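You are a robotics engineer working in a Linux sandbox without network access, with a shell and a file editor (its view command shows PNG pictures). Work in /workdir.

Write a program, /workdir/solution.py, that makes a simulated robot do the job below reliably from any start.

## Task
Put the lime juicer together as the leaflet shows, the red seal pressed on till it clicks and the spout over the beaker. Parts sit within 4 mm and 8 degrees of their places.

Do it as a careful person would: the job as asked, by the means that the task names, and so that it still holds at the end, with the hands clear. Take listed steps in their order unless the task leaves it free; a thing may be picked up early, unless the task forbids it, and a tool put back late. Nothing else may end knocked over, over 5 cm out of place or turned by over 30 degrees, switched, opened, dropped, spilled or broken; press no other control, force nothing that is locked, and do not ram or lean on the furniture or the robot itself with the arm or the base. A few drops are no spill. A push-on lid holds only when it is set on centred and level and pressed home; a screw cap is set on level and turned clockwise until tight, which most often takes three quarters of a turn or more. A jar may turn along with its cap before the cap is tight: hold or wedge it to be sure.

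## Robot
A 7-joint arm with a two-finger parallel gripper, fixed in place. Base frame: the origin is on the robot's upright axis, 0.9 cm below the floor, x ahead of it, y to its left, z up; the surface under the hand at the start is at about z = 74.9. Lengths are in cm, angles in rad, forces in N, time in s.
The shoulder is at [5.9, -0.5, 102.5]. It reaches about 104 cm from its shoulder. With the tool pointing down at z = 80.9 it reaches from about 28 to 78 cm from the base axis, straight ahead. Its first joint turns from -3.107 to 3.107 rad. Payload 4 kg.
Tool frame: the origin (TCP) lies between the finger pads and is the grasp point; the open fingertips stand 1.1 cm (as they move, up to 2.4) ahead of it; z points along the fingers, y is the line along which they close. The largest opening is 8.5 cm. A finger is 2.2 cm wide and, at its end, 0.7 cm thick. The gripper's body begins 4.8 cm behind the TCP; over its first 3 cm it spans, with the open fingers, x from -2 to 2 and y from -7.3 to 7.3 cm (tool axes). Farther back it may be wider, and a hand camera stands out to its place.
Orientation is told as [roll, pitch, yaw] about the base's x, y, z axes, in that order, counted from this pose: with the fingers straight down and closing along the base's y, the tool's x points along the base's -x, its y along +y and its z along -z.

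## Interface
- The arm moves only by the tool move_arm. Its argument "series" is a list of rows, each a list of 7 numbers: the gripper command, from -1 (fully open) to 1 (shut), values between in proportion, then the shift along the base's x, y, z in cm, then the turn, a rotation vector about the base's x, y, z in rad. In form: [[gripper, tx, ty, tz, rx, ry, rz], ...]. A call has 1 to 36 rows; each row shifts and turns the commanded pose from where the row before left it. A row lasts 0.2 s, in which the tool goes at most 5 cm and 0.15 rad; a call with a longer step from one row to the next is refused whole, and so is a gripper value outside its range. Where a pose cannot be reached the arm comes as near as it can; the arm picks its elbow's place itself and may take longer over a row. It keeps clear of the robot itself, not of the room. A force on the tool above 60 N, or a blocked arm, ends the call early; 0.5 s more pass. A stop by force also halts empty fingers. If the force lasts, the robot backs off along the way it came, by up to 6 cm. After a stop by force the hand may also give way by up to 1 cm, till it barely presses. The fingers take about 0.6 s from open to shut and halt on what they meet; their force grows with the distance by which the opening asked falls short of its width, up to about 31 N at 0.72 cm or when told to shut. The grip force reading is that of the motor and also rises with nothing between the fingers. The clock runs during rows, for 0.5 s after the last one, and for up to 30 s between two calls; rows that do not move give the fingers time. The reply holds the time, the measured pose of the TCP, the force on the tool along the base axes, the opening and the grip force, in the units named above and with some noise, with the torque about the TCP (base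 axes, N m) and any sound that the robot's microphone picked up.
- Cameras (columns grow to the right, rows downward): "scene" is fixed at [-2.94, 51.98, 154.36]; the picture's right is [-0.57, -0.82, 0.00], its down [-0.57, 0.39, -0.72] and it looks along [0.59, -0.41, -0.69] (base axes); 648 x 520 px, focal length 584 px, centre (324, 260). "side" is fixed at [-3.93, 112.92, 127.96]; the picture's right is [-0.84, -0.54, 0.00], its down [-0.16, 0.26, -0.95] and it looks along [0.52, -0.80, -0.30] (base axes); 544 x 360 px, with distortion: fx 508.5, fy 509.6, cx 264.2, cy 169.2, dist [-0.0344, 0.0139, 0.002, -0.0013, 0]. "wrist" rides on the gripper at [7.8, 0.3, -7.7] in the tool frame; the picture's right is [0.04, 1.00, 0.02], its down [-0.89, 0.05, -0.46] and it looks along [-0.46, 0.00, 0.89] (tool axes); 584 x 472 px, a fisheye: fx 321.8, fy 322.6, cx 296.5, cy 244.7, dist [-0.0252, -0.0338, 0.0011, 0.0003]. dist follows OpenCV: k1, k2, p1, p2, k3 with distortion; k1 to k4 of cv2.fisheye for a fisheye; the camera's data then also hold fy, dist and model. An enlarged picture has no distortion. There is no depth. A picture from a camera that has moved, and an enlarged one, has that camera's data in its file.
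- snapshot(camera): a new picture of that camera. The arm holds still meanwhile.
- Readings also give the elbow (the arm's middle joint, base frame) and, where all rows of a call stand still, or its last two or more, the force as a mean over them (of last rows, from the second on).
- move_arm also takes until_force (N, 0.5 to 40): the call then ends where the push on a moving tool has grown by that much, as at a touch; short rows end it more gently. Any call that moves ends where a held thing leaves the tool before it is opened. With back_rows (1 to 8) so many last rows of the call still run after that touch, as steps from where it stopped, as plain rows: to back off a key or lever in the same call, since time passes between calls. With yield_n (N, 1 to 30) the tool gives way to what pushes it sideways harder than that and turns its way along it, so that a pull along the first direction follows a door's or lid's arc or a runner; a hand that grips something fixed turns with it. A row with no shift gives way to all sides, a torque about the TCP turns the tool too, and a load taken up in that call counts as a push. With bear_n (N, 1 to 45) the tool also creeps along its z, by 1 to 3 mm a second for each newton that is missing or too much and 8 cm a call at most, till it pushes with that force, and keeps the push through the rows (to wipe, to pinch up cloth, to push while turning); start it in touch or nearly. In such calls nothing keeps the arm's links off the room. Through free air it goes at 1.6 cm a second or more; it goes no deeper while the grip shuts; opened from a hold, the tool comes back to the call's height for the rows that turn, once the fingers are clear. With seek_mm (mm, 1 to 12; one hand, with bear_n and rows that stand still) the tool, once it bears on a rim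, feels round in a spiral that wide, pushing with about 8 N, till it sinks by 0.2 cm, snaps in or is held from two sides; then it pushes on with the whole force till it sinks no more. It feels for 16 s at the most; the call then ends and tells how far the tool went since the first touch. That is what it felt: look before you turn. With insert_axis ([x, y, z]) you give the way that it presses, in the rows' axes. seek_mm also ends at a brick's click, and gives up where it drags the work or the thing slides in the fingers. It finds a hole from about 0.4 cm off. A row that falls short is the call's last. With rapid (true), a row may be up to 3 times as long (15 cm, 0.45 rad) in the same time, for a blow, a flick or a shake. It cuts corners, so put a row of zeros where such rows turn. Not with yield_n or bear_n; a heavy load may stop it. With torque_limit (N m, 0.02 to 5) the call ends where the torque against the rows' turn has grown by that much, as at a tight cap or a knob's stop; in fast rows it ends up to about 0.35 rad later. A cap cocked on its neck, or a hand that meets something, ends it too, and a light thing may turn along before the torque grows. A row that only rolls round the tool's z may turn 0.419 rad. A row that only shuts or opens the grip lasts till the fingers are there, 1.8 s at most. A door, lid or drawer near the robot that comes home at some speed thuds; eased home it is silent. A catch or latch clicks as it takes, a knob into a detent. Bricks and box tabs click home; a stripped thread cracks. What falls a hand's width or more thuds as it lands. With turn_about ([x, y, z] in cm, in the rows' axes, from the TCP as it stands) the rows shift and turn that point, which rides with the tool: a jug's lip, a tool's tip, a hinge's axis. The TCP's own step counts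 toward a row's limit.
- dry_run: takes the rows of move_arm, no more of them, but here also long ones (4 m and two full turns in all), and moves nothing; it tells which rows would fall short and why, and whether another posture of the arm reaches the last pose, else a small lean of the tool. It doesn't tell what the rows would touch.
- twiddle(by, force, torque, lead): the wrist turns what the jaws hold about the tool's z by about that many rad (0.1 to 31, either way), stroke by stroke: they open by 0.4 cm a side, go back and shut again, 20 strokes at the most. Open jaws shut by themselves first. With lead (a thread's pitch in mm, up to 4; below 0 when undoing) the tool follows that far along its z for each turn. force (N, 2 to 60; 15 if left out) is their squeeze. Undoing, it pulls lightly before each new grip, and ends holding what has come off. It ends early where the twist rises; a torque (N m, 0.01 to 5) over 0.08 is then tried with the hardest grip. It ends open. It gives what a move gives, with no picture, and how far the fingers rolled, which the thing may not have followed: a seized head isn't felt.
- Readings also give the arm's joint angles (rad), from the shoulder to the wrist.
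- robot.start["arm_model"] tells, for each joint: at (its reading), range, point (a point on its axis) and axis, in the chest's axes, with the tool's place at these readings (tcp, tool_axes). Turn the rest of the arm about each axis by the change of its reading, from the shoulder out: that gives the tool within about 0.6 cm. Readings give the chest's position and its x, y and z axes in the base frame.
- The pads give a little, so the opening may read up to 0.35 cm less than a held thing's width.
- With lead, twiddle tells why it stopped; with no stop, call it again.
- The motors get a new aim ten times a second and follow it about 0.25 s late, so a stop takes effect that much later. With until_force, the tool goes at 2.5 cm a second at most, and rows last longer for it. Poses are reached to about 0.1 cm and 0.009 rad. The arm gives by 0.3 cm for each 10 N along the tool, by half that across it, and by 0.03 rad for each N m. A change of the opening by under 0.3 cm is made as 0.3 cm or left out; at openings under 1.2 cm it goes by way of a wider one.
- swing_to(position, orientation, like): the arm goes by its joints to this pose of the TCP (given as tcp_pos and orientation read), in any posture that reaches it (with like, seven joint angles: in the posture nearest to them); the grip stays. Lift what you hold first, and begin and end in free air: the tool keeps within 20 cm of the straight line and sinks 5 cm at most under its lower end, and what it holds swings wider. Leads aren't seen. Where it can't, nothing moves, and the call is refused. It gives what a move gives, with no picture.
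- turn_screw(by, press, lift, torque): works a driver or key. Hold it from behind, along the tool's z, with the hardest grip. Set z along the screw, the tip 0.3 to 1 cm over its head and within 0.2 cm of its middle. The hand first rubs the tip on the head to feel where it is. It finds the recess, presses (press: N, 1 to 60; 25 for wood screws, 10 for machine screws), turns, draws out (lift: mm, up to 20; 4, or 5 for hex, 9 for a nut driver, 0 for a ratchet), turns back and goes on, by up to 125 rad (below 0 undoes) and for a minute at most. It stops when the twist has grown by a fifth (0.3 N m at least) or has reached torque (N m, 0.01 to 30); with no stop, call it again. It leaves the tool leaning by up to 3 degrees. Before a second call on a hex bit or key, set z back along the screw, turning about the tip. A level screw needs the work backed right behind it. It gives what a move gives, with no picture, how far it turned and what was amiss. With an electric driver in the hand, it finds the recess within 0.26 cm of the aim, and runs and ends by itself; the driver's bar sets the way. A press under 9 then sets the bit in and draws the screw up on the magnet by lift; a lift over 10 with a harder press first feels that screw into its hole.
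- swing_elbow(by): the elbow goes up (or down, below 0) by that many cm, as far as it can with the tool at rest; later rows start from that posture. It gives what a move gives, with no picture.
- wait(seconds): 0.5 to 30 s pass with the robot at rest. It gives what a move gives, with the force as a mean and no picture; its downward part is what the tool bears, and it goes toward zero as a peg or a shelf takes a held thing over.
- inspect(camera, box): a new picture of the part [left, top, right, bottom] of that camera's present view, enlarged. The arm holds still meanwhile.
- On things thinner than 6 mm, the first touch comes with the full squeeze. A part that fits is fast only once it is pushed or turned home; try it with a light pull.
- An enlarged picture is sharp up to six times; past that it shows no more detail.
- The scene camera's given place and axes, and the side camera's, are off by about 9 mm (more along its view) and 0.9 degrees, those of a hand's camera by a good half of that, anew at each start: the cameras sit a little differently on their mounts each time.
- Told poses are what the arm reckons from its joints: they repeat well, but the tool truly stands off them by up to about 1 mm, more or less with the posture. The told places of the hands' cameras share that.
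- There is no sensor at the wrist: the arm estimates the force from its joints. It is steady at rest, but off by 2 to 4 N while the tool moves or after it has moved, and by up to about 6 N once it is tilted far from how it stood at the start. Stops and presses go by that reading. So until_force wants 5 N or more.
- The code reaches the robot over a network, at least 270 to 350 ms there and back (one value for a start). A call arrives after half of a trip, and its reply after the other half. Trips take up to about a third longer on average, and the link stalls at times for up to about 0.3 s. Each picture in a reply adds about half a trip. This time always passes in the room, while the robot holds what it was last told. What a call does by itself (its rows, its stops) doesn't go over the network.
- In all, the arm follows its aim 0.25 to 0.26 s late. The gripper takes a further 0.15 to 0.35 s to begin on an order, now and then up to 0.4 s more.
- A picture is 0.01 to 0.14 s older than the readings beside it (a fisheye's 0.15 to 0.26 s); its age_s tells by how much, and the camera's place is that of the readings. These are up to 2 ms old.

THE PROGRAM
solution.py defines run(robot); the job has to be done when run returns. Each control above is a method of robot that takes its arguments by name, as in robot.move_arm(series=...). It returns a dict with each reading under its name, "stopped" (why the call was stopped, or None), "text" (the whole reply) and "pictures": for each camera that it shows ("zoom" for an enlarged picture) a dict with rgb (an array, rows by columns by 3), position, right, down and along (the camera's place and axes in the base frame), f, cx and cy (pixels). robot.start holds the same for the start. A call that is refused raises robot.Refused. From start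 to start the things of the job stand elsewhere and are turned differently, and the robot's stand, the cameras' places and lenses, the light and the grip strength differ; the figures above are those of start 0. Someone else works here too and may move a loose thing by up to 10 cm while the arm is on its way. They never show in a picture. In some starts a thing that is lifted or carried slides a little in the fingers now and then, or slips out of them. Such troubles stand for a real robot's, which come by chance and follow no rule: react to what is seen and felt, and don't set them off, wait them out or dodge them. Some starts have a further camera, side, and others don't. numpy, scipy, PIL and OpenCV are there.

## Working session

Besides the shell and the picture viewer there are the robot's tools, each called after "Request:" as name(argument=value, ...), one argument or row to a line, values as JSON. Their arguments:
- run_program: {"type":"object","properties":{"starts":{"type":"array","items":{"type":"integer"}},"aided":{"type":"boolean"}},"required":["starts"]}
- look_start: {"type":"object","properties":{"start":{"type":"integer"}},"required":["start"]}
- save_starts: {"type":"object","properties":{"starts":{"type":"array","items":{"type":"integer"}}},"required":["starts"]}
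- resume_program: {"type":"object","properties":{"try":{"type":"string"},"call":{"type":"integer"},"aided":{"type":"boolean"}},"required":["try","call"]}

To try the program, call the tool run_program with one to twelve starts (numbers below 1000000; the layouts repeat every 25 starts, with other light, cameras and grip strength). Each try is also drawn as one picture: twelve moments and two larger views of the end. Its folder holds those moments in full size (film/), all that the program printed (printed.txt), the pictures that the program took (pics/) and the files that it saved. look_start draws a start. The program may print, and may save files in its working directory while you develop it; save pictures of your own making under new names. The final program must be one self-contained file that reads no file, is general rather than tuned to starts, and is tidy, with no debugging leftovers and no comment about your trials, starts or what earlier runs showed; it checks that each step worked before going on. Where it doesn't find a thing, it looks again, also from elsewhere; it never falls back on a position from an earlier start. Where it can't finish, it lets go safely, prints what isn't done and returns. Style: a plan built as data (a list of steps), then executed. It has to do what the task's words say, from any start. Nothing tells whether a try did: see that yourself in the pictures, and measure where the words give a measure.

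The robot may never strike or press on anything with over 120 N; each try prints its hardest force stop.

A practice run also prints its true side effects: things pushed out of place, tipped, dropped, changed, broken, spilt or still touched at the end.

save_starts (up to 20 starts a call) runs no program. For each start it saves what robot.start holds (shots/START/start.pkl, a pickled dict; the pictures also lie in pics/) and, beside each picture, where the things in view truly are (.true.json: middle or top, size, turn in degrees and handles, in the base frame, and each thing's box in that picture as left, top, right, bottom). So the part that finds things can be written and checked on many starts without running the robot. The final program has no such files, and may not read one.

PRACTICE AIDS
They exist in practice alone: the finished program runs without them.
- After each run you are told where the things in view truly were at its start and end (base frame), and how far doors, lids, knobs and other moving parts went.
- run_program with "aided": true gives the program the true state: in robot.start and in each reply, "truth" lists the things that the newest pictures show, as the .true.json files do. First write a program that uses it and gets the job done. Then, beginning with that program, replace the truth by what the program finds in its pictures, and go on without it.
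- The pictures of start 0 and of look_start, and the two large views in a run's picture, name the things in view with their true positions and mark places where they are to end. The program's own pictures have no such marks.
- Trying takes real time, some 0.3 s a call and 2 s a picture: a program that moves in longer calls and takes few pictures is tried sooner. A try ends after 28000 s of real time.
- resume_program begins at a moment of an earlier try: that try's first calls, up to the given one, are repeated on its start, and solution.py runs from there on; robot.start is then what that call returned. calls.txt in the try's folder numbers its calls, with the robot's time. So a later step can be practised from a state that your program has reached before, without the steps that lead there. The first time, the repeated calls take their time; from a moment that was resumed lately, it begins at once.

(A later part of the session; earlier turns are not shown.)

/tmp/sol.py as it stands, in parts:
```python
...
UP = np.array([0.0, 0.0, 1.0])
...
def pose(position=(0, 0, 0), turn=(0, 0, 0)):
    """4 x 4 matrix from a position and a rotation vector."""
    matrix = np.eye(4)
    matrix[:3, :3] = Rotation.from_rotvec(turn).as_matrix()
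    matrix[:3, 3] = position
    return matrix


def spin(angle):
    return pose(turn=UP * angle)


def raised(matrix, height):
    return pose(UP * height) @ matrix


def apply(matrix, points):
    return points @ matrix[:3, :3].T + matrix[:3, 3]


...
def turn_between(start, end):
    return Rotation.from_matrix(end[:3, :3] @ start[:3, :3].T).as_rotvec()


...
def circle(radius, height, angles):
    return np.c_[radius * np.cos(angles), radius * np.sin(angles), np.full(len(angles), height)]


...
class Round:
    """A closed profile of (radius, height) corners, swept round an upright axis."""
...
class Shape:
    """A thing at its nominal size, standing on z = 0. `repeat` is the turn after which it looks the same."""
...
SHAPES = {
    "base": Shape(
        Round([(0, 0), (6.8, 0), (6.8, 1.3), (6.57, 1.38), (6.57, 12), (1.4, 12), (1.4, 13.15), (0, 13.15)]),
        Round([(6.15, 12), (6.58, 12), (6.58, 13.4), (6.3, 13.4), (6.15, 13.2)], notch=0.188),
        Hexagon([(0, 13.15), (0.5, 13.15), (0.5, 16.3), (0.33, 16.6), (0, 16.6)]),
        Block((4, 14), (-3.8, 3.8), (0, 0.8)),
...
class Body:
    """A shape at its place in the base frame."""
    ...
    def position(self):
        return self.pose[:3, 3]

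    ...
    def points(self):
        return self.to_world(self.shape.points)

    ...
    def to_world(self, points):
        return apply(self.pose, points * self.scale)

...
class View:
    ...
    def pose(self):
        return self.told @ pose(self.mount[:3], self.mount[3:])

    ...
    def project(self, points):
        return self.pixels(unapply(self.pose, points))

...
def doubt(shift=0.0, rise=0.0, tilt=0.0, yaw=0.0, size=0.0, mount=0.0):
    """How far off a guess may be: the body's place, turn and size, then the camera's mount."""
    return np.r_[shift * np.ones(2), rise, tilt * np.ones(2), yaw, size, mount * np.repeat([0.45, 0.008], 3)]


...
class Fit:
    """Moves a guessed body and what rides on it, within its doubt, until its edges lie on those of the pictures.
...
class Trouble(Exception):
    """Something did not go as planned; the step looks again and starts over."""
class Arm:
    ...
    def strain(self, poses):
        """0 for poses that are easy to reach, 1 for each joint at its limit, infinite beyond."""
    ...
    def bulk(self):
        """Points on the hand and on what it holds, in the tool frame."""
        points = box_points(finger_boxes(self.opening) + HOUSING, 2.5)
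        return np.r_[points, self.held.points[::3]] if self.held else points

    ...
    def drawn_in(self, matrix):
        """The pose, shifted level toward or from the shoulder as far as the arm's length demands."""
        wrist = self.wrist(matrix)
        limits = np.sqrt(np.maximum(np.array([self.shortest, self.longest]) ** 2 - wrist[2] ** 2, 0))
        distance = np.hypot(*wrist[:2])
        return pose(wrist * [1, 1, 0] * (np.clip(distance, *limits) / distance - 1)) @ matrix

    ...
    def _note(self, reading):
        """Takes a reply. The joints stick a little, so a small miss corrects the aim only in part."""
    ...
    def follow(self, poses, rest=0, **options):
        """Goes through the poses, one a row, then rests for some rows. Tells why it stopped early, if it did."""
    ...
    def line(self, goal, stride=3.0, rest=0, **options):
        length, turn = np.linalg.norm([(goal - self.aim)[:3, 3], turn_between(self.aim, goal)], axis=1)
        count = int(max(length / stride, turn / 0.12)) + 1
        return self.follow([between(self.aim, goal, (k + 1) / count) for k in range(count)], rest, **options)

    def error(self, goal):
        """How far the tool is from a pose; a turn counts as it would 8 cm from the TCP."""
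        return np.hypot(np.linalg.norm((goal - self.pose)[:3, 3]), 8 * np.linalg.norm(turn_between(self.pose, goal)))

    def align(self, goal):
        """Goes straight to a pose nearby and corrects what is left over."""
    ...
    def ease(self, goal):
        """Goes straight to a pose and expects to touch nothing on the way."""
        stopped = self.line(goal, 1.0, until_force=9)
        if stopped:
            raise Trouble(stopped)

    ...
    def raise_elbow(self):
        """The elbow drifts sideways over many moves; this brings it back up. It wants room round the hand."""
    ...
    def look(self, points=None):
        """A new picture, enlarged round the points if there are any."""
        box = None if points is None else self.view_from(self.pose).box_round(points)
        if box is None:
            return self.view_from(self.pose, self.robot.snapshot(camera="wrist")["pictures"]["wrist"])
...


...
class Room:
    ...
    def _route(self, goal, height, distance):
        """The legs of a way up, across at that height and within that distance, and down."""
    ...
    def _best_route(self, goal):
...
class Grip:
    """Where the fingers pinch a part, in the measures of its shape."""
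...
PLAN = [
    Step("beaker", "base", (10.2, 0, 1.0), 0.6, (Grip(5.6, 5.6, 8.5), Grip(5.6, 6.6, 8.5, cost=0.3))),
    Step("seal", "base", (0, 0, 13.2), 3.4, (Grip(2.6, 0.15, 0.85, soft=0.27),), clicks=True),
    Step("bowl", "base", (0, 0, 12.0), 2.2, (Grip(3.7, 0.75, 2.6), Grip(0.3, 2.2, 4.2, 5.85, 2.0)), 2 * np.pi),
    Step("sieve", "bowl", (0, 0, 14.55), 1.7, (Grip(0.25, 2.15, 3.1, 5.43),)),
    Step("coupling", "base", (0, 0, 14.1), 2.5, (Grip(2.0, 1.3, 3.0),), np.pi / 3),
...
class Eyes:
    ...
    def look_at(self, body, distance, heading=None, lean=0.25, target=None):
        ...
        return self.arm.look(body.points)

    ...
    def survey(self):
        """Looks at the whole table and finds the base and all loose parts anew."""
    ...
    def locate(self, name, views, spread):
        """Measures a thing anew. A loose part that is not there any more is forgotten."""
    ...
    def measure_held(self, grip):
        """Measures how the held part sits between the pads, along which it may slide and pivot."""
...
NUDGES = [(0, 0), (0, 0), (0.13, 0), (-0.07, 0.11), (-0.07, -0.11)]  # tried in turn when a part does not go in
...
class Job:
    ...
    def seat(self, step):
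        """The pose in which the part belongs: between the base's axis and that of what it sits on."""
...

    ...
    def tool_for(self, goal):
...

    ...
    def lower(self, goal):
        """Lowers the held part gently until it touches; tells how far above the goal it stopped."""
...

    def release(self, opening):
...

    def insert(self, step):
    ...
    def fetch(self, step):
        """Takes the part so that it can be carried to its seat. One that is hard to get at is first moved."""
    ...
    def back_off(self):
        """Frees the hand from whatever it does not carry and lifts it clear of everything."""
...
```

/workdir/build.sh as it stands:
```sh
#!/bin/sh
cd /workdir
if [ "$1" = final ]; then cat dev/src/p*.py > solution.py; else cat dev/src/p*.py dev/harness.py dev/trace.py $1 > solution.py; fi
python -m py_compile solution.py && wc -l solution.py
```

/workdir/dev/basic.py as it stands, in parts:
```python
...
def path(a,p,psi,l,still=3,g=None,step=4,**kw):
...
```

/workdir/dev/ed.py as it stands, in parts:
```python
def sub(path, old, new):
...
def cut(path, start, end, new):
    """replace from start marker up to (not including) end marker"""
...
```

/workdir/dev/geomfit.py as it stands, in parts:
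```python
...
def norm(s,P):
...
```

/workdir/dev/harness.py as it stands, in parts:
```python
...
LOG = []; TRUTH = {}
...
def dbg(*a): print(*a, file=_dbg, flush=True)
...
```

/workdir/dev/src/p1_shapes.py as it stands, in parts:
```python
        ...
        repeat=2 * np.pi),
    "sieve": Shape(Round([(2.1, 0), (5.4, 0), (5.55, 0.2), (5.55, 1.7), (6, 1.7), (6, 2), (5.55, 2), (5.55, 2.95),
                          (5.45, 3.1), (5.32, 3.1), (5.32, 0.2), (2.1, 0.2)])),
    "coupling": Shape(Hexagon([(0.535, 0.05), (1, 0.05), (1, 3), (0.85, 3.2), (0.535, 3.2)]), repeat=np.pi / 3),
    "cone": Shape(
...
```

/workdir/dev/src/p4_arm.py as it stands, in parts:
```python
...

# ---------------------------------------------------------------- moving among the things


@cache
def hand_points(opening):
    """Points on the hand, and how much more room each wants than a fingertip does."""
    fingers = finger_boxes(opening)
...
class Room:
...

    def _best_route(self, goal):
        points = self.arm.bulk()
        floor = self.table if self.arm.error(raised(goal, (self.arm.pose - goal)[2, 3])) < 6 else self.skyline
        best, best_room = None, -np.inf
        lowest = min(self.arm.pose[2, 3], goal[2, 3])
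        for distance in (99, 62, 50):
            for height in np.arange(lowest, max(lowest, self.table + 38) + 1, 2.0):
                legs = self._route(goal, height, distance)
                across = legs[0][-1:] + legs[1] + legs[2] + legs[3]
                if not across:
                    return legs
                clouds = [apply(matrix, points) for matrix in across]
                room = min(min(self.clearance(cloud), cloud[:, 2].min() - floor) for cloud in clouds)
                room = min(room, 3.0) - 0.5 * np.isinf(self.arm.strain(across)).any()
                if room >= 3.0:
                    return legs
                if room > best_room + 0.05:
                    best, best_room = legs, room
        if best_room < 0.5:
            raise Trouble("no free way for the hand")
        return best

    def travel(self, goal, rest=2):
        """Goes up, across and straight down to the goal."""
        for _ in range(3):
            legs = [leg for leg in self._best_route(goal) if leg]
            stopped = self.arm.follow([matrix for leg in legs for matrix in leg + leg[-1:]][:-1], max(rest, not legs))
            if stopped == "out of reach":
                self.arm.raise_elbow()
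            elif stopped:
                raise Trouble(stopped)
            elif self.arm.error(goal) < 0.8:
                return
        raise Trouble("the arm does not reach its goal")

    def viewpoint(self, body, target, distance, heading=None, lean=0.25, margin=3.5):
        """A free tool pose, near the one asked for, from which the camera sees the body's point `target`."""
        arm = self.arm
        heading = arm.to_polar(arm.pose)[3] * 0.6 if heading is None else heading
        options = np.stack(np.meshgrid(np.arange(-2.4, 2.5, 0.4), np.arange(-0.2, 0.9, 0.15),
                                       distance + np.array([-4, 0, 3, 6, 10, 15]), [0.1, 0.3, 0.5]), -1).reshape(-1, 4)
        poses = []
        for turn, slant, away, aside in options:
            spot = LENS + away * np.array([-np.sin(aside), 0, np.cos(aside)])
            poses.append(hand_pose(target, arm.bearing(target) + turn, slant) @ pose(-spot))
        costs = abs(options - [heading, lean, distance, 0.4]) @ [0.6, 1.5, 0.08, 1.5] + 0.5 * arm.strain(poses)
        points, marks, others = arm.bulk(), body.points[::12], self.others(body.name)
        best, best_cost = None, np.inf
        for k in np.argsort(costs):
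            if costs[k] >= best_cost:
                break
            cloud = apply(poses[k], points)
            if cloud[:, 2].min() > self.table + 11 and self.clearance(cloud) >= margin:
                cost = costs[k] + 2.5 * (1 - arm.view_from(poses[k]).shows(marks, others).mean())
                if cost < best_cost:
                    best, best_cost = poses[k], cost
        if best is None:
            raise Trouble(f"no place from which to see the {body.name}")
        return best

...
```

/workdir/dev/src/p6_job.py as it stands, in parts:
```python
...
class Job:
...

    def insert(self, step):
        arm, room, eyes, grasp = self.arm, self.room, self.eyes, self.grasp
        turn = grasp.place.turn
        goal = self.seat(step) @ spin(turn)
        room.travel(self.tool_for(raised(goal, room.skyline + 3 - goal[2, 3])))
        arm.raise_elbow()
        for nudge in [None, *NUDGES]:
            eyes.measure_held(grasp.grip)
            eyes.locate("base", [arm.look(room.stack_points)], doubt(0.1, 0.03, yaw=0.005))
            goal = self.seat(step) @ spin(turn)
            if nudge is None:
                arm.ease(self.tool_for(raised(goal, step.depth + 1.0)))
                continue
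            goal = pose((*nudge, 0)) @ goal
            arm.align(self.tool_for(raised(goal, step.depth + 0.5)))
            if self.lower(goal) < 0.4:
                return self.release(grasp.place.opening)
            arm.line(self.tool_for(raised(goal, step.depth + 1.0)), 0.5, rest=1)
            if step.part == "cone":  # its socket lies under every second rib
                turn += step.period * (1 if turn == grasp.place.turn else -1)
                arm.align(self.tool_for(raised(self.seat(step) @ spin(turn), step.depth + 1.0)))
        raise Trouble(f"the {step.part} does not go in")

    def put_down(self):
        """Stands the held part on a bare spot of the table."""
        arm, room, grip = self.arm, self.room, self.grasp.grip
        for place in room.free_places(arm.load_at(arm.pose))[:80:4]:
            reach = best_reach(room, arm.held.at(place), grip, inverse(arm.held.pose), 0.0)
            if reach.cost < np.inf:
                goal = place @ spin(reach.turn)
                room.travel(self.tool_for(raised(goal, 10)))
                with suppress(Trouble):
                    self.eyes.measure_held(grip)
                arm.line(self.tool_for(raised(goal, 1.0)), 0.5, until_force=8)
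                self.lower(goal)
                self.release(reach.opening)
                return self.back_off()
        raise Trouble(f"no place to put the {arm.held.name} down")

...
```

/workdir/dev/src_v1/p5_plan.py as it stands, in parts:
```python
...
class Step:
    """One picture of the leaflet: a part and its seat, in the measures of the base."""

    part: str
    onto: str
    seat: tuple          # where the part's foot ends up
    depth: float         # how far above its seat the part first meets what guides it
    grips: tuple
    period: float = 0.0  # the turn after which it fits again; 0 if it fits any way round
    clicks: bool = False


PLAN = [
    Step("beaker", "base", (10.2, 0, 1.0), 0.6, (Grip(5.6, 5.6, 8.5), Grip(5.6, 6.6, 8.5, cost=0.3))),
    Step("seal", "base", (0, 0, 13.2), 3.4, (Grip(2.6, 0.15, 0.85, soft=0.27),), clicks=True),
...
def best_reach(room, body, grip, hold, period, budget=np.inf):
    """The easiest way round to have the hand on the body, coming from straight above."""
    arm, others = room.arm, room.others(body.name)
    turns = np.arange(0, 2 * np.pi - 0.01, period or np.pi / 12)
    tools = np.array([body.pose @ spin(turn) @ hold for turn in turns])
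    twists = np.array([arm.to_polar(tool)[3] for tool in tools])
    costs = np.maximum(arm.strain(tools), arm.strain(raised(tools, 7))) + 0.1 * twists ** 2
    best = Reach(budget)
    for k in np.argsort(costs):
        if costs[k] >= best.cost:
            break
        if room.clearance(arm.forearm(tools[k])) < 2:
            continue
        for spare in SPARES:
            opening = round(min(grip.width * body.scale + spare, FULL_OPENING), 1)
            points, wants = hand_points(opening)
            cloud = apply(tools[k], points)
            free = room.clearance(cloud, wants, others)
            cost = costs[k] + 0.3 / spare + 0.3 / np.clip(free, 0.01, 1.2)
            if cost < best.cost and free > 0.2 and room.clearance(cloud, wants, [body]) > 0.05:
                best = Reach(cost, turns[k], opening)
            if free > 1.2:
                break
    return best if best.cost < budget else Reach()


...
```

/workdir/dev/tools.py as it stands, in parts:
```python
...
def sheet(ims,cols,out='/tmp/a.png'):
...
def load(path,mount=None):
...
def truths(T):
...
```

View /tmp/a.png

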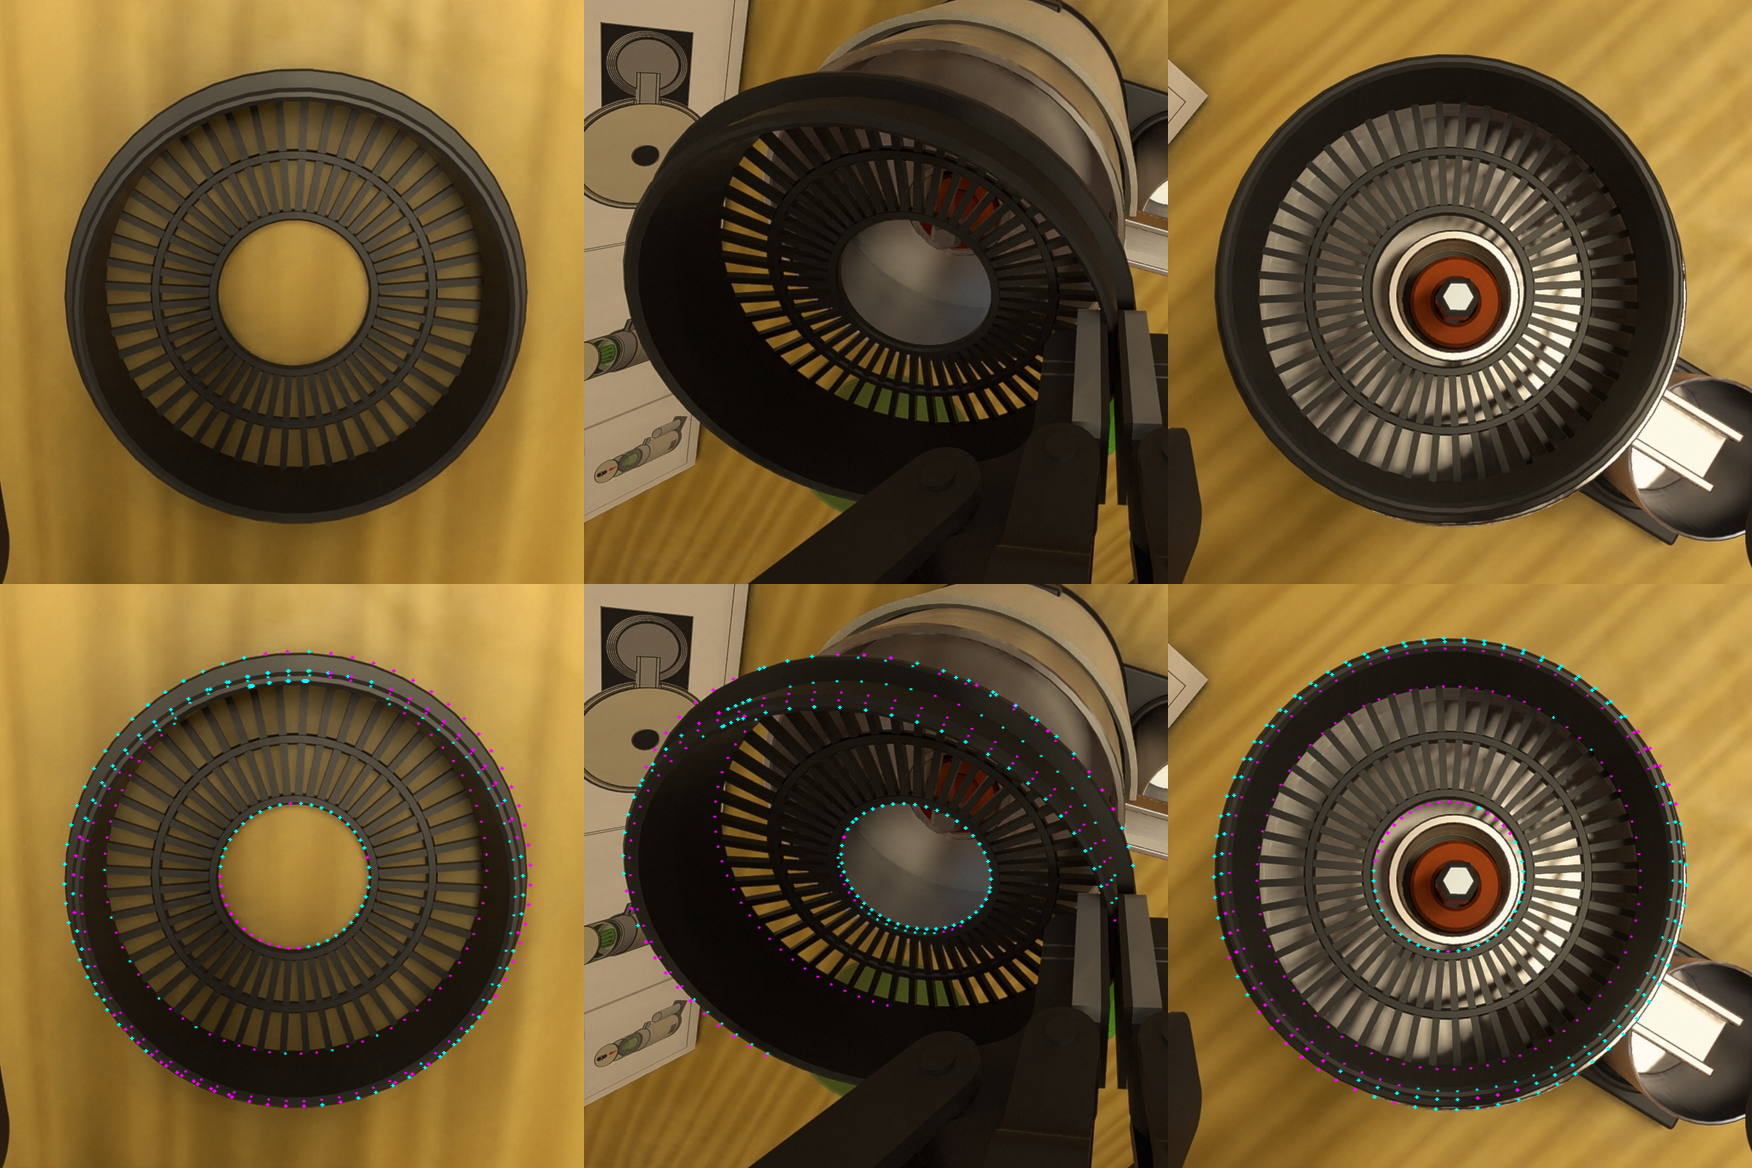

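```bash
cd /workdir && cat > dev/t_profile.py <<'EOF'
import sys; sys.path.insert(0,'/workdir/dev')
from tools import *
name='sieve'
sets=[]
for p in sorted(glob.glob('runs/016*/log.pkl')):
    V,L=load(p); m=L['views'][-1]['mount']
    for v in V: v.mount=m
    G={}
    base=[f for l in L['views'] for f in l.get('fits',[]) if f[0]=='base'][-1]
    for i,l in enumerate(L['views']):
        F=[f for f in l.get('fits',[]) if f[0]==name]
        if F and l['tag']!='measure_held':
            b=Body(*F[-1][:3]); up=b.position[2]>80
            b.pose=pose([*b.position[:2],base[1][2,3]+up*14.58*b.scale])
            G.setdefault((up,*np.round(truths(l['truth'])[name].position,1)),[]).append((V[i],b))
    for g in G.values():
        if len(g)>1: sets.append(([v for v,b in g],g[-1][1]))
def shape(p):
    hole,ft,ri,top,rc,rf,f0,f1,ch,rlow=p
    return Shape(Round([(hole,0.03),(rlow+.12,0.03),(rlow+.15,f0),(rf,f0),(rf,f1),(rc,f1),(rc,top-ch),(rc-.1,top),(ri,top),(rlow,ft),(hole,ft)]))
p=np.array([2.1,.2,5.32,3.1,5.55,6,1.7,2,.15,5.3])
from scipy.optimize import minimize
for it in range(3):
    sol.SHAPES[name]=shape(p)
    fits=[Fit(b,vs,doubt(.1)) for vs,b in sets]; print('match',np.mean([f.match for f in fits]))
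    # ring-wise scans
    prof=sol.SHAPES[name].solids[0].profile; maps=[]
    dr,dz=np.meshgrid(np.arange(-.3,.301,.02),np.arange(-.4,.401,.02))
    for c in prof:
        acc=np.zeros(dr.shape);n=0
        for f in fits:
            for o in f.outlines:
                r=np.hypot(*o.points[:,:2].T); k=(abs(r-c[0])<1e-3)&(abs(o.points[:,2]-c[1])<1e-3)&(o.weights>.2)
                if not k.any(): continue
                P=o.points[k]; Q=P[:,None,None]+dr[...,None]*(P*[1,1,0]/c[0])[:,None,None]+dz[...,None]*UP
                U=o.view.project(f.body.to_world(Q)).astype(np.float32).reshape(len(P),-1,2)
                im=cv2.GaussianBlur(o.view.rgb.astype(np.float32),(0,0),.5); N=o.normals[k][:,None].astype(np.float32)
                g=np.linalg.norm(cv2.remap(im,U+.5*N,None,1)-cv2.remap(im,U-.5*N,None,1),axis=-1); g/=g.max(1,keepdims=True)+3
                acc+=(g**2*o.weights[k,None]).sum(0).reshape(dr.shape); n+=o.weights[k].sum()
        b=np.unravel_index(acc.argmax(),acc.shape); print(c,'n %.0f'%n,'best',c+[dr[b],dz[b]],'%.2f'%(acc.max()/(n+1e-9)))
        maps.append(cv2.resize(np.uint8(255*acc[::-1]/(acc.max()+1e-9)),None,fx=5,fy=5,interpolation=0))
        cv2.circle(maps[-1],(77,102),2,0,-1)
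    cv2.imwrite('/tmp/a.png',cv2.applyColorMap(np.hstack(maps),cv2.COLORMAP_TURBO)); break
EOF
python dev/t_profile.py
```

```text
match 0.5298722912865698
[2.1  0.03] n 1611 best [2.1  0.05] 0.27
[5.42 0.03] n 38 best [5.54 0.15] 0.30
[5.45 1.7 ] n 0 best [5.15 1.3 ] 0.00
[6.  1.7] n 625 best [6.   1.72] 0.28
[6. 2.] n 2195 best [6.   1.96] 0.29
[5.55 2.  ] n 391 best [5.25 2.4 ] 0.13
[5.55 2.95] n 2467 best [5.45 3.25] 0.12
[5.45 3.1 ] n 1120 best [5.35 3.24] 0.18
[5.32 3.1 ] n 1982 best [5.34 3.2 ] 0.13
[5.3 0.2] n 1344 best [5.28 0.08] 0.17
[2.1 0.2] n 931 best [2.1  0.22] 0.25
```

View /tmp/a.png

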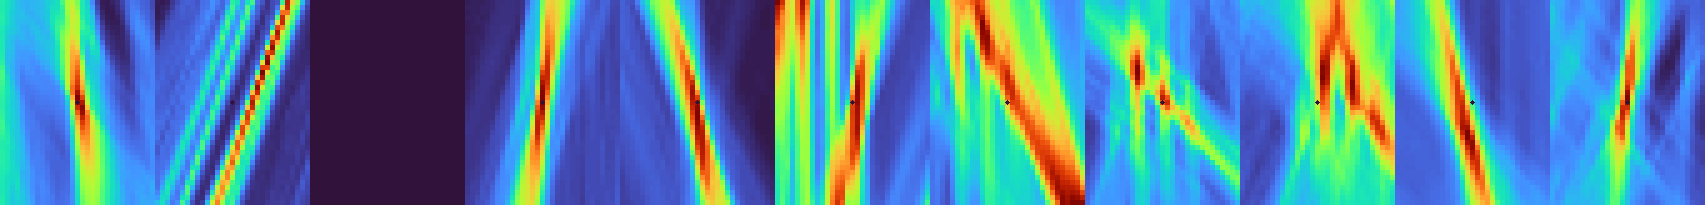

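```bash
cd /workdir && python - <<'EOF'
import sys; sys.path.insert(0,'dev')
from ed import *
cut(p1, '    "sieve": Shape(', '    "coupling": Shape(', '''    "sieve": Shape(Round([(2.1, 0.04), (5.5, 0.04), (5.55, 1.72), (5.99, 1.72), (5.99, 1.97), (5.58, 1.97),
                          (5.56, 2.95), (5.47, 3.1), (5.35, 3.1), (5.25, 0.2), (2.1, 0.2)])),
''')
cut(p4, '    def _best_route(self, goal):', '    def viewpoint', '''    def _best_route(self, goal):
        """The lowest way with room to spare. On a long way, an empty hand stays above everything."""
        arm, points = self.arm, self.arm.bulk()
        floor = self.table
        if np.hypot(*(arm.pose - goal)[:2, 3]) > 6:
            floor = self.table + LOW_PARTS if arm.held else self.skyline
        best, best_room = None, -np.inf
        lowest = min(arm.pose[2, 3], goal[2, 3])
        for height in np.arange(lowest, max(lowest, self.table + 38) + 1, 2.0):
            for distance in (99, 62, 50, 40):
                legs = self._route(goal, height, distance)
                across = legs[0][-1:] + legs[1] + legs[2] + legs[3]
                if not across:
                    return legs
                clouds = np.array([apply(matrix, points) for matrix in across])
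                room = min(clouds[..., 2].min() - floor, HEADROOM)
                if room <= best_room + 0.05:
                    break
                room = min(room, *map(self.clearance, clouds)) - 0.5 * np.isinf(arm.strain(across)).any()
                if room >= HEADROOM:
                    return legs
                if room > best_room + 0.05:
                    best, best_room = legs, room
        if best_room < 0.5:
            raise Trouble("no free way for the hand")
        return best

    def travel(self, goal):
        """Goes up, across and straight down to the goal, or as near to it as the arm is long."""
        for _ in range(3):
            legs = [leg for leg in self._best_route(goal) if leg]
            stopped = self.arm.follow([matrix for leg in legs for matrix in leg + leg[-1:]], rest=1)
            if stopped == "out of reach":
                self.arm.raise_elbow()
            elif stopped:
                raise Trouble(stopped)
            elif self.arm.error(self.arm.drawn_in(goal)) < 0.8:
                return
        raise Trouble("the arm does not reach its goal")

''')
sub(p4, '''# ---------------------------------------------------------------- moving among the things

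''', '''# ---------------------------------------------------------------- moving among the things

HEADROOM = 2.8
LOW_PARTS = 4.7  # only the base and the beaker stand much taller

''')
sub(p5, '''    costs = np.maximum(arm.strain(tools), arm.strain(raised(tools, 7))) + 0.1 * twists ** 2
''', '''    beside_stack = np.hypot(*(body.middle - room.bodies["base"].middle)[:2]) < body.shape.radius + 11
    rise = max(room.skyline + 3 - body.position[2], 7) if beside_stack else 7
    costs = np.maximum(arm.strain(tools), arm.strain(raised(tools, rise))) + 0.1 * twists ** 2
''')
sub(p5, '''    clicks: bool = False
''', '''    clicks: bool = False
    hover: tuple = None  # where the part is carried to, if not to right above its seat
''')
sub(p5, '''(Grip(5.6, 5.6, 8.5), Grip(5.6, 6.6, 8.5, cost=0.3))),''', '''(Grip(5.6, 5.6, 8.5), Grip(5.6, 6.6, 8.5, cost=0.3)),
         hover=(13.7, 0, 8.5)),''')
cut(p6, '    def insert(self, step):', '    def put_down', '''    def sight(self, step, turn):
        """Measures the held part and the juicer; gives the pose in which the part belongs."""
        self.eyes.measure_held(self.grasp.grip)
        self.eyes.locate("base", [self.arm.look(self.room.stack_points)], doubt(0.1, 0.03, yaw=0.005))
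        return self.seat(step) @ spin(turn)

    def insert(self, step):
        arm, room, turn = self.arm, self.room, self.grasp.place.turn
        hover = self.seat(step) @ spin(turn)
        hover[2, 3] = room.skyline + 3
        if step.hover:
            hover[:3, 3] = room.bodies["base"].to_world(np.array(step.hover))
        room.travel(self.tool_for(hover))
        if not step.hover:
            arm.raise_elbow()
        goal = self.sight(step, turn)
        arm.ease(self.tool_for(raised(goal, (hover - goal)[2, 3])))
        arm.ease(self.tool_for(raised(goal, step.depth + 1.0)))
        for number, nudge in enumerate(NUDGES):
            goal = pose((*nudge, 0)) @ self.sight(step, turn)
            arm.align(self.tool_for(raised(goal, step.depth + 0.5)))
            if self.lower(goal) < 0.4:
                return self.release(self.grasp.place.opening)
            arm.line(self.tool_for(raised(goal, step.depth + 1.0)), 0.5, rest=1)
            if step.part == "cone":  # its socket lies under every second rib
                turn += step.period * (-1) ** number
                arm.align(self.tool_for(raised(self.seat(step) @ spin(turn), step.depth + 1.0)))
        raise Trouble(f"the {step.part} does not go in")

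''')
EOF
cat > dev/exp_drop.py <<'EOF'
# ---- experiment: let each part fall somewhere on its way, photograph where it ends
def _run(robot):
    rng = np.random.default_rng(int(abs(robot.start['tcp_pos'][0] * 1000 + TRUTH['base']['centre'][0] * 77)))
    job = Job(robot); arm, room, eyes = job.arm, job.room, job.eyes
    for _ in range(3):
        try: eyes.survey(); break
        except Trouble: job.back_off()
    for step in PLAN:
        try:
            job.fetch(step)
            hover = job.seat(replace(step, onto='base')) @ spin(job.grasp.place.turn); hover[2, 3] = room.skyline + 3
            if step.hover: hover[:3, 3] = room.bodies["base"].to_world(np.array(step.hover))
            poses = [m for leg in room._best_route(job.tool_for(hover)) if leg for m in leg + leg[-1:]][:33]
            k = int(rng.integers(1, len(poses) - 1)); w = arm.opening; arm.held = None
            trail = [arm.aim, *poses[:k + 3]] + [poses[:k + 3][-1]] * 2
            rows = [[arm.command if i < k else max(1 - 2 * (w + .8) / 8.5, -1), *(b - a)[:3, 3], *turn_between(a, b)] for i, (a, b) in enumerate(zip(trail, trail[1:]))]
            arm.aim = trail[-1]; arm._note(robot.move_arm(series=np.array(rows).tolist()))
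            at = arm.pose[:3, 3]; job.back_off(); first = len(LOG); eyes.survey(); t = TRUTH[step.part]
            c = np.array(t['centre']); dummy = Body('guard', pose(c - 2 * UP), 1.5 if t['size'][0] > 8 else 1.0)
            if c[2] > 60 and (t['tilt'] > 2 or step.part not in room.bodies):
                for h in (-1.0, 1.0): eyes.look_at(dummy, 24, h, 0.1)
            dbg('DROP', step.part, 'row', k, len(poses), 'at', at, 'now', c, 'tilt', t['tilt'], 'foot %.1f' % (t['foot_top_z'][0] - room.table), 'found', step.part in room.bodies, 'views', first, len(LOG))
            LOG[first]['drop'] = dict(part=step.part, at=at, end=len(LOG), bodies={n: (b.name, b.pose, b.scale) for n, b in room.bodies.items()}, table=room.table, scale=room.scale)
        except Trouble:
            arm.held = None; job.back_off()
            with suppress(Trouble): eyes.survey()
_seat = Job.seat
Job.seat = lambda self, step: _seat(self, replace(step, onto='base'))
EOF
./build.sh dev/exp_drop.py
```

```text
1703 solution.py
```

Request:
run_program(
  starts=[111,112,114,115,116,119],
  aided=true,
)

```text
start 111: the program ran to its end; ended at 570 s after 245 calls; force stops 0; side effects: none; picture: runs/017_start111/film.png
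truly, at the start (base frame, cm): juicer base middle [56.2, 2.1, 81.9], turned -102.0 degrees; juice beaker middle [44.1, -13.6, 77.8], turned 91.0 degrees; juice bowl middle [60.8, 19.7, 75.7], turned 173.0 degrees; pulp sieve middle [64.3, -29.6, 75.1], turned -38.0 degrees; drive coupling middle [49.2, 18.2, 75.2], turned -121.0 degrees; reamer cone middle [34.2, -10.3, 75.8], turned 37.0 degrees; splash guard middle [37.0, -31.5, 76.1], turned 75.0 degrees; juicer lid middle [38.1, 42.5, 75.3], turned 129.0 degrees; shaft seal middle [55.2, 33.4, 74.0], turned -55.0 degrees
truly, at the end (base frame, cm): juicer base middle [56.2, 2.1, 81.9], turned -102.0 degrees; juice beaker middle [51.8, -19.7, 76.4], turned 53.0 degrees; juice bowl middle [54.3, 17.0, 79.3], turned -177.0 degrees; pulp sieve middle [64.3, -29.6, 75.1], turned -38.0 degrees; drive coupling middle [47.9, -2.1, 74.6], turned 66.0 degrees; reamer cone middle [37.3, 23.9, 75.8], turned -33.0 degrees; splash guard middle [33.2, -29.2, 76.1], turned 75.0 degrees; juicer lid middle [36.0, 41.0, 75.3], turned 122.0 degrees; shaft seal middle [42.3, 24.4, 74.0], turned -38.0 degrees

start 112: the program ran to its end; ended at 580 s after 249 calls; force stops 0; side effects: juicer sieve on the floor; juicer lid on the floor; picture: runs/017_start112/film.png
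truly, at the start (base frame, cm): juicer base middle [63.9, 5.3, 81.4], turned -37.0 degrees; juice beaker middle [45.9, -16.9, 77.3], turned -142.0 degrees; juice bowl middle [60.6, 33.0, 75.2], turned -113.0 degrees; pulp sieve middle [42.2, 37.2, 74.6], turned 12.0 degrees; drive coupling middle [49.3, -7.2, 74.7], turned 61.0 degrees; reamer cone middle [41.6, 13.7, 75.3], turned -102.0 degrees; splash guard middle [67.3, -19.4, 75.6], turned 34.0 degrees; juicer lid middle [41.9, -32.4, 74.8], turned 159.0 degrees; shaft seal middle [44.1, 8.6, 73.5], turned -146.0 degrees
truly, at the end (base frame, cm): juicer base middle [63.9, 5.3, 81.4], turned -37.0 degrees; juice beaker middle [81.0, 2.5, 75.9], turned 80.0 degrees; juice bowl middle [38.5, 22.2, 75.2], turned -130.0 degrees; pulp sieve middle [27.5, 30.2, 0.6], turned 125.0 degrees; drive coupling middle [58.9, 11.3, 86.7], turned 29.0 degrees; reamer cone middle [41.6, 13.2, 75.3], turned -102.0 degrees; splash guard middle [46.2, 2.9, 76.0], turned 52.0 degrees; juicer lid middle [25.0, 18.2, 0.8], turned 117.0 degrees; shaft seal middle [51.5, 7.1, 73.5], turned -92.0 degrees

start 114: the program ran to its end; ended at 654 s after 286 calls; force stops 0; side effects: none; picture: runs/017_start114/film.png
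truly, at the start (base frame, cm): juicer base middle [73.2, -6.0, 82.4], turned 123.0 degrees; juice beaker middle [54.5, -13.1, 78.5], turned 145.0 degrees; juice bowl middle [74.6, 20.6, 76.5], turned -54.0 degrees; pulp sieve middle [82.7, -28.2, 75.9], turned -131.0 degrees; drive coupling middle [46.8, -21.1, 76.0], turned -60.0 degrees; reamer cone middle [49.9, -3.8, 76.6], turned 46.0 degrees; splash guard middle [51.6, -36.0, 76.8], turned 70.0 degrees; juicer lid middle [52.9, 36.4, 76.1], turned 172.0 degrees; shaft seal middle [46.3, 1.8, 74.9], turned 23.0 degrees
truly, at the end (base frame, cm): juicer base middle [73.2, -6.0, 82.4], turned 123.0 degrees; juice beaker middle [59.9, -23.4, 77.1], turned -152.0 degrees; juice bowl middle [55.1, 19.3, 76.5], turned -34.0 degrees; pulp sieve middle [61.1, -6.4, 75.9], turned -76.0 degrees; drive coupling middle [49.4, -18.7, 75.4], turned -61.0 degrees; reamer cone middle [62.8, -6.0, 76.9], turned 75.0 degrees; splash guard middle [75.2, -8.8, 88.4], turned 123.0 degrees; juicer lid middle [53.1, 36.5, 76.1], turned 173.0 degrees; shaft seal middle [43.9, 1.4, 74.9], turned 169.0 degrees

start 115: the program ran to its end; ended at 546 s after 250 calls; force stops 0; side effects: none; picture: runs/017_start115/film.png
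truly, at the start (base frame, cm): juicer base middle [64.6, -11.8, 82.6], turned -88.0 degrees; juice beaker middle [39.8, -27.3, 78.7], turned 110.0 degrees; juice bowl middle [55.5, 13.5, 76.7], turned 45.0 degrees; pulp sieve middle [51.4, -44.3, 76.2], turned 60.0 degrees; drive coupling middle [32.5, -2.0, 76.3], turned 70.0 degrees; reamer cone middle [43.4, -4.9, 76.9], turned -140.0 degrees; splash guard middle [36.3, 13.4, 77.1], turned 10.0 degrees; juicer lid middle [67.2, -38.2, 76.4], turned -66.0 degrees; shaft seal middle [59.1, -0.9, 75.2], turned 66.0 degrees
truly, at the end (base frame, cm): juicer base middle [64.6, -11.8, 82.6], turned -88.0 degrees; juice beaker middle [39.8, -27.1, 78.7], turned 114.0 degrees; juice bowl middle [48.5, 0.4, 76.7], turned -39.0 degrees; pulp sieve middle [44.2, -36.0, 76.2], turned 60.0 degrees; drive coupling middle [64.5, -8.5, 88.7], turned 92.0 degrees; reamer cone middle [51.5, -9.1, 76.9], turned -90.0 degrees; splash guard middle [44.6, 7.4, 79.4], turned 0.0 degrees; juicer lid middle [67.3, -38.4, 76.4], turned -66.0 degrees; shaft seal middle [60.3, -2.0, 76.0], turned 137.0 degrees

start 116: the program ran to its end; ended at 585 s after 254 calls; force stops 0; side effects: none; picture: runs/017_start116/film.png
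truly, at the start (base frame, cm): juicer base middle [45.8, -13.1, 81.6], turned 162.0 degrees; juice beaker middle [41.2, -32.2, 77.8], turned -2.0 degrees; juice bowl middle [59.3, 6.4, 75.7], turned 71.0 degrees; pulp sieve middle [72.3, -36.6, 75.2], turned 109.0 degrees; drive coupling middle [67.2, -7.6, 75.2], turned 105.0 degrees; reamer cone middle [34.7, -24.6, 75.9], turned 143.0 degrees; splash guard middle [40.3, -52.4, 76.1], turned 78.0 degrees; juicer lid middle [39.2, 12.3, 75.4], turned 75.0 degrees; shaft seal middle [32.4, -10.4, 74.1], turned -94.0 degrees
truly, at the end (base frame, cm): juicer base middle [45.7, -13.1, 81.6], turned 162.0 degrees; juice beaker middle [41.3, -24.1, 76.4], turned -15.0 degrees; juice bowl middle [56.4, 1.1, 75.7], turned 89.0 degrees; pulp sieve middle [72.2, -36.3, 75.2], turned 109.0 degrees; drive coupling middle [60.7, -10.1, 74.7], turned 29.0 degrees; reamer cone middle [34.2, -17.4, 75.9], turned 130.0 degrees; splash guard middle [38.8, -53.5, 76.1], turned 78.0 degrees; juicer lid middle [42.1, 8.1, 75.4], turned 70.0 degrees; shaft seal middle [39.5, -12.0, 75.1], turned -69.0 degrees

start 119: the program ran to its end; ended at 553 s after 241 calls; force stops 0; side effects: none; picture: runs/017_start119/film.png
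truly, at the start (base frame, cm): juicer base middle [68.1, -8.8, 82.1], turned 108.0 degrees; juice beaker middle [38.0, -12.5, 78.2], turned 176.0 degrees; juice bowl middle [69.3, -30.6, 76.1], turned 17.0 degrees; pulp sieve middle [58.8, 17.8, 75.6], turned 8.0 degrees; drive coupling middle [36.3, 4.7, 75.6], turned -145.0 degrees; reamer cone middle [42.2, -2.9, 76.3], turned 79.0 degrees; splash guard middle [42.1, 25.8, 76.5], turned 104.0 degrees; juicer lid middle [44.4, -35.9, 75.8], turned -86.0 degrees; shaft seal middle [50.8, -9.6, 74.5], turned 122.0 degrees
truly, at the end (base frame, cm): juicer base middle [68.1, -8.8, 82.1], turned 108.0 degrees; juice beaker middle [42.4, -9.1, 76.8], turned 93.0 degrees; juice bowl middle [55.2, -16.7, 76.1], turned 84.0 degrees; pulp sieve middle [58.4, 18.8, 75.6], turned 8.0 degrees; drive coupling middle [61.1, -8.9, 75.1], turned -22.0 degrees; reamer cone middle [41.9, -2.7, 76.3], turned 77.0 degrees; splash guard middle [47.0, 9.7, 76.5], turned 163.0 degrees; juicer lid middle [46.9, -28.8, 75.8], turned -80.0 degrees; shaft seal middle [50.8, -9.6, 74.5], turned 122.0 degrees
```

```bash
cd /workdir; for d in runs/017*; do echo $(basename $d); grep "^DROP\|TROUBLE\|Error" $d/debug.txt | sed 's/ at \[.*\] now/ /; s/  */ /g' | cut -c1-120; done
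```

```text
017_start111
DROP beaker row 3 17 [ 51.8 -19.7 76.4] tilt 90 foot -1.0 found False views 14 21
DROP seal row 8 24 [42.3 24.4 74. ] tilt 0 foot 0.1 found True views 24 29
DROP bowl row 7 32 [54.3 17. 79.3] tilt 56 foot -1.5 found True views 32 39
!! TROUBLE the sieve is not found
DROP coupling row 14 17 [47.9 -2.1 74.6] tilt 90 foot -0.4 found True views 47 54
DROP cone row 7 18 [40.8 8.1 75.7] tilt 132 foot -2.2 found True views 57 64
DROP guard row 4 24 [ 33.2 -29.2 76.1] tilt 0 foot 0.1 found True views 67 72
DROP lid row 4 26 [36. 41. 75.3] tilt 0 foot 0.1 found True views 75 80
017_start112
DROP beaker row 13 15 [81. 2.5 75.9] tilt 90 foot -1.1 found False views 14 21
DROP seal row 14 18 [51.5 7.1 73.5] tilt 0 foot 0.0 found True views 24 29
DROP bowl row 14 30 [41.4 19.8 77.6] tilt 20 foot -0.6 found True views 32 39
DROP sieve row 8 25 [27.5 30.2 0.6] tilt 180 foot -74.0 found False views 42 47
DROP coupling row 10 15 [58.9 11.3 86.7] tilt 180 foot 12.0 found True views 50 57
!! TROUBLE the cone is not where it was
DROP guard row 15 26 [46.1 3. 76. ] tilt 4 foot -0.1 found True views 67 74
DROP lid row 18 26 [25. 18.2 0.8] tilt 0 foot -74.0 found True views 77 82
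017_start114
DROP beaker row 2 12 [ 59.9 -23.4 77.1] tilt 90 foot -1.0 found False views 14 21
DROP seal row 1 17 [43.9 1.4 74.9] tilt 180 foot -0.1 found True views 24 31
DROP bowl row 19 30 [55.1 19.3 76.5] tilt 0 foot -0.1 found True views 38 43
DROP sieve row 23 29 [61.1 -6.4 75.9] tilt 0 foot -0.1 found True views 46 51
DROP coupling row 2 18 [ 49.4 -18.7 75.4] tilt 90 foot -0.6 found True views 54 61
DROP cone row 7 16 [62.8 -6. 76.9] tilt 0 foot 0.2 found False views 64 71
DROP guard row 21 24 [75.2 -8.8 88.4] tilt 0 foot 11.5 found False views 74 81
DROP lid row 3 24 [53.1 36.5 76.1] tilt 0 foot -0.1 found True views 84 89
017_start115
DROP beaker row 3 14 [ 39.8 -27.1 78.7] tilt 0 foot -0.0 found True views 14 19
DROP seal row 9 16 [60.3 -2. 76. ] tilt 90 foot -0.5 found True views 22 29
DROP bowl row 18 33 [48.2 0.8 76.7] tilt 0 foot -0.0 found True views 32 37
DROP sieve row 7 25 [ 44.2 -36. 76.2] tilt 0 foot -0.0 found True views 40 45
DROP coupling row 15 17 [64.5 -8.5 88.7] tilt 0 foot 12.4 found True views 48 53
DROP cone row 8 17 [51.5 -9.1 76.9] tilt 0 foot -0.0 found True views 56 61
DROP guard row 5 19 [44.6 7.4 79.4] tilt 28 foot -1.0 found False views 64 71
DROP lid row 3 25 [ 67.3 -38.4 76.4] tilt 0 foot -0.0 found True views 74 79
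017_start116
DROP beaker row 5 15 [ 41.3 -24.1 76.4] tilt 90 foot -0.9 found False views 14 21
DROP seal row 6 14 [ 39.5 -12. 75.1] tilt 0 foot 1.0 found True views 24 29
DROP bowl row 8 20 [56.4 1.1 75.7] tilt 0 foot -0.0 found True views 32 37
DROP sieve row 1 18 [ 72.2 -36.3 75.2] tilt 0 foot -0.0 found True views 40 45
DROP coupling row 7 16 [ 60.7 -10.1 74.7] tilt 90 foot -0.5 found True views 48 55
DROP cone row 4 14 [ 34.2 -17.4 75.9] tilt 0 foot -0.0 found True views 58 63
DROP guard row 2 21 [ 38.8 -53.5 76.1] tilt 0 foot -0.0 found True views 66 71
DROP lid row 6 18 [42.1 8.1 75.4] tilt 0 foot -0.0 found True views 74 79
017_start119
DROP beaker row 19 23 [ 44.9 -12.1 76.8] tilt 90 foot -0.1 found False views 14 21
!! TROUBLE stopped in row 2: the force on the tool changed by as much as was asked; the commanded pose now lies on the r
DROP bowl row 27 30 [ 55.3 -16.4 76.1] tilt 0 foot -0.0 found True views 31 36
DROP sieve row 3 22 [58.4 18.8 75.6] tilt 0 foot -0.0 found True views 39 44
DROP coupling row 16 21 [61.6 -8.2 75.1] tilt 90 foot -0.5 found True views 47 54
!! TROUBLE stopped in row 3: the force on the tool changed by as much as was asked; the commanded pose now lies on the r
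DROP guard row 17 22 [47. 9.7 76.5] tilt 180 foot -0.0 found True views 64 71
DROP lid row 7 22 [ 46.9 -28.8 75.8] tilt 0 foot -0.0 found True views 74 79
```

```bash
cd /workdir
cat > /tmp/q.py <<'EOF'
import sys; sys.path.insert(0,'/workdir/dev')
from tools import *
ims=[]
for p in sorted(glob.glob('runs/017*/log.pkl')):
    V,L=load(p)
    for i,l in enumerate(L['views']):
        d=l.get('drop')
        if d and d['end']-i>5:
            im=cv2.resize(V[d['end']-1].rgb,(230,230),interpolation=cv2.INTER_AREA); cv2.putText(im,p[14:17]+' '+d['part'],(3,12),0,.45,(0,255,255),1); ims.append(im)
sheet(ims,6)
EOF
python /tmp/q.py
```

```text
(no output)
```

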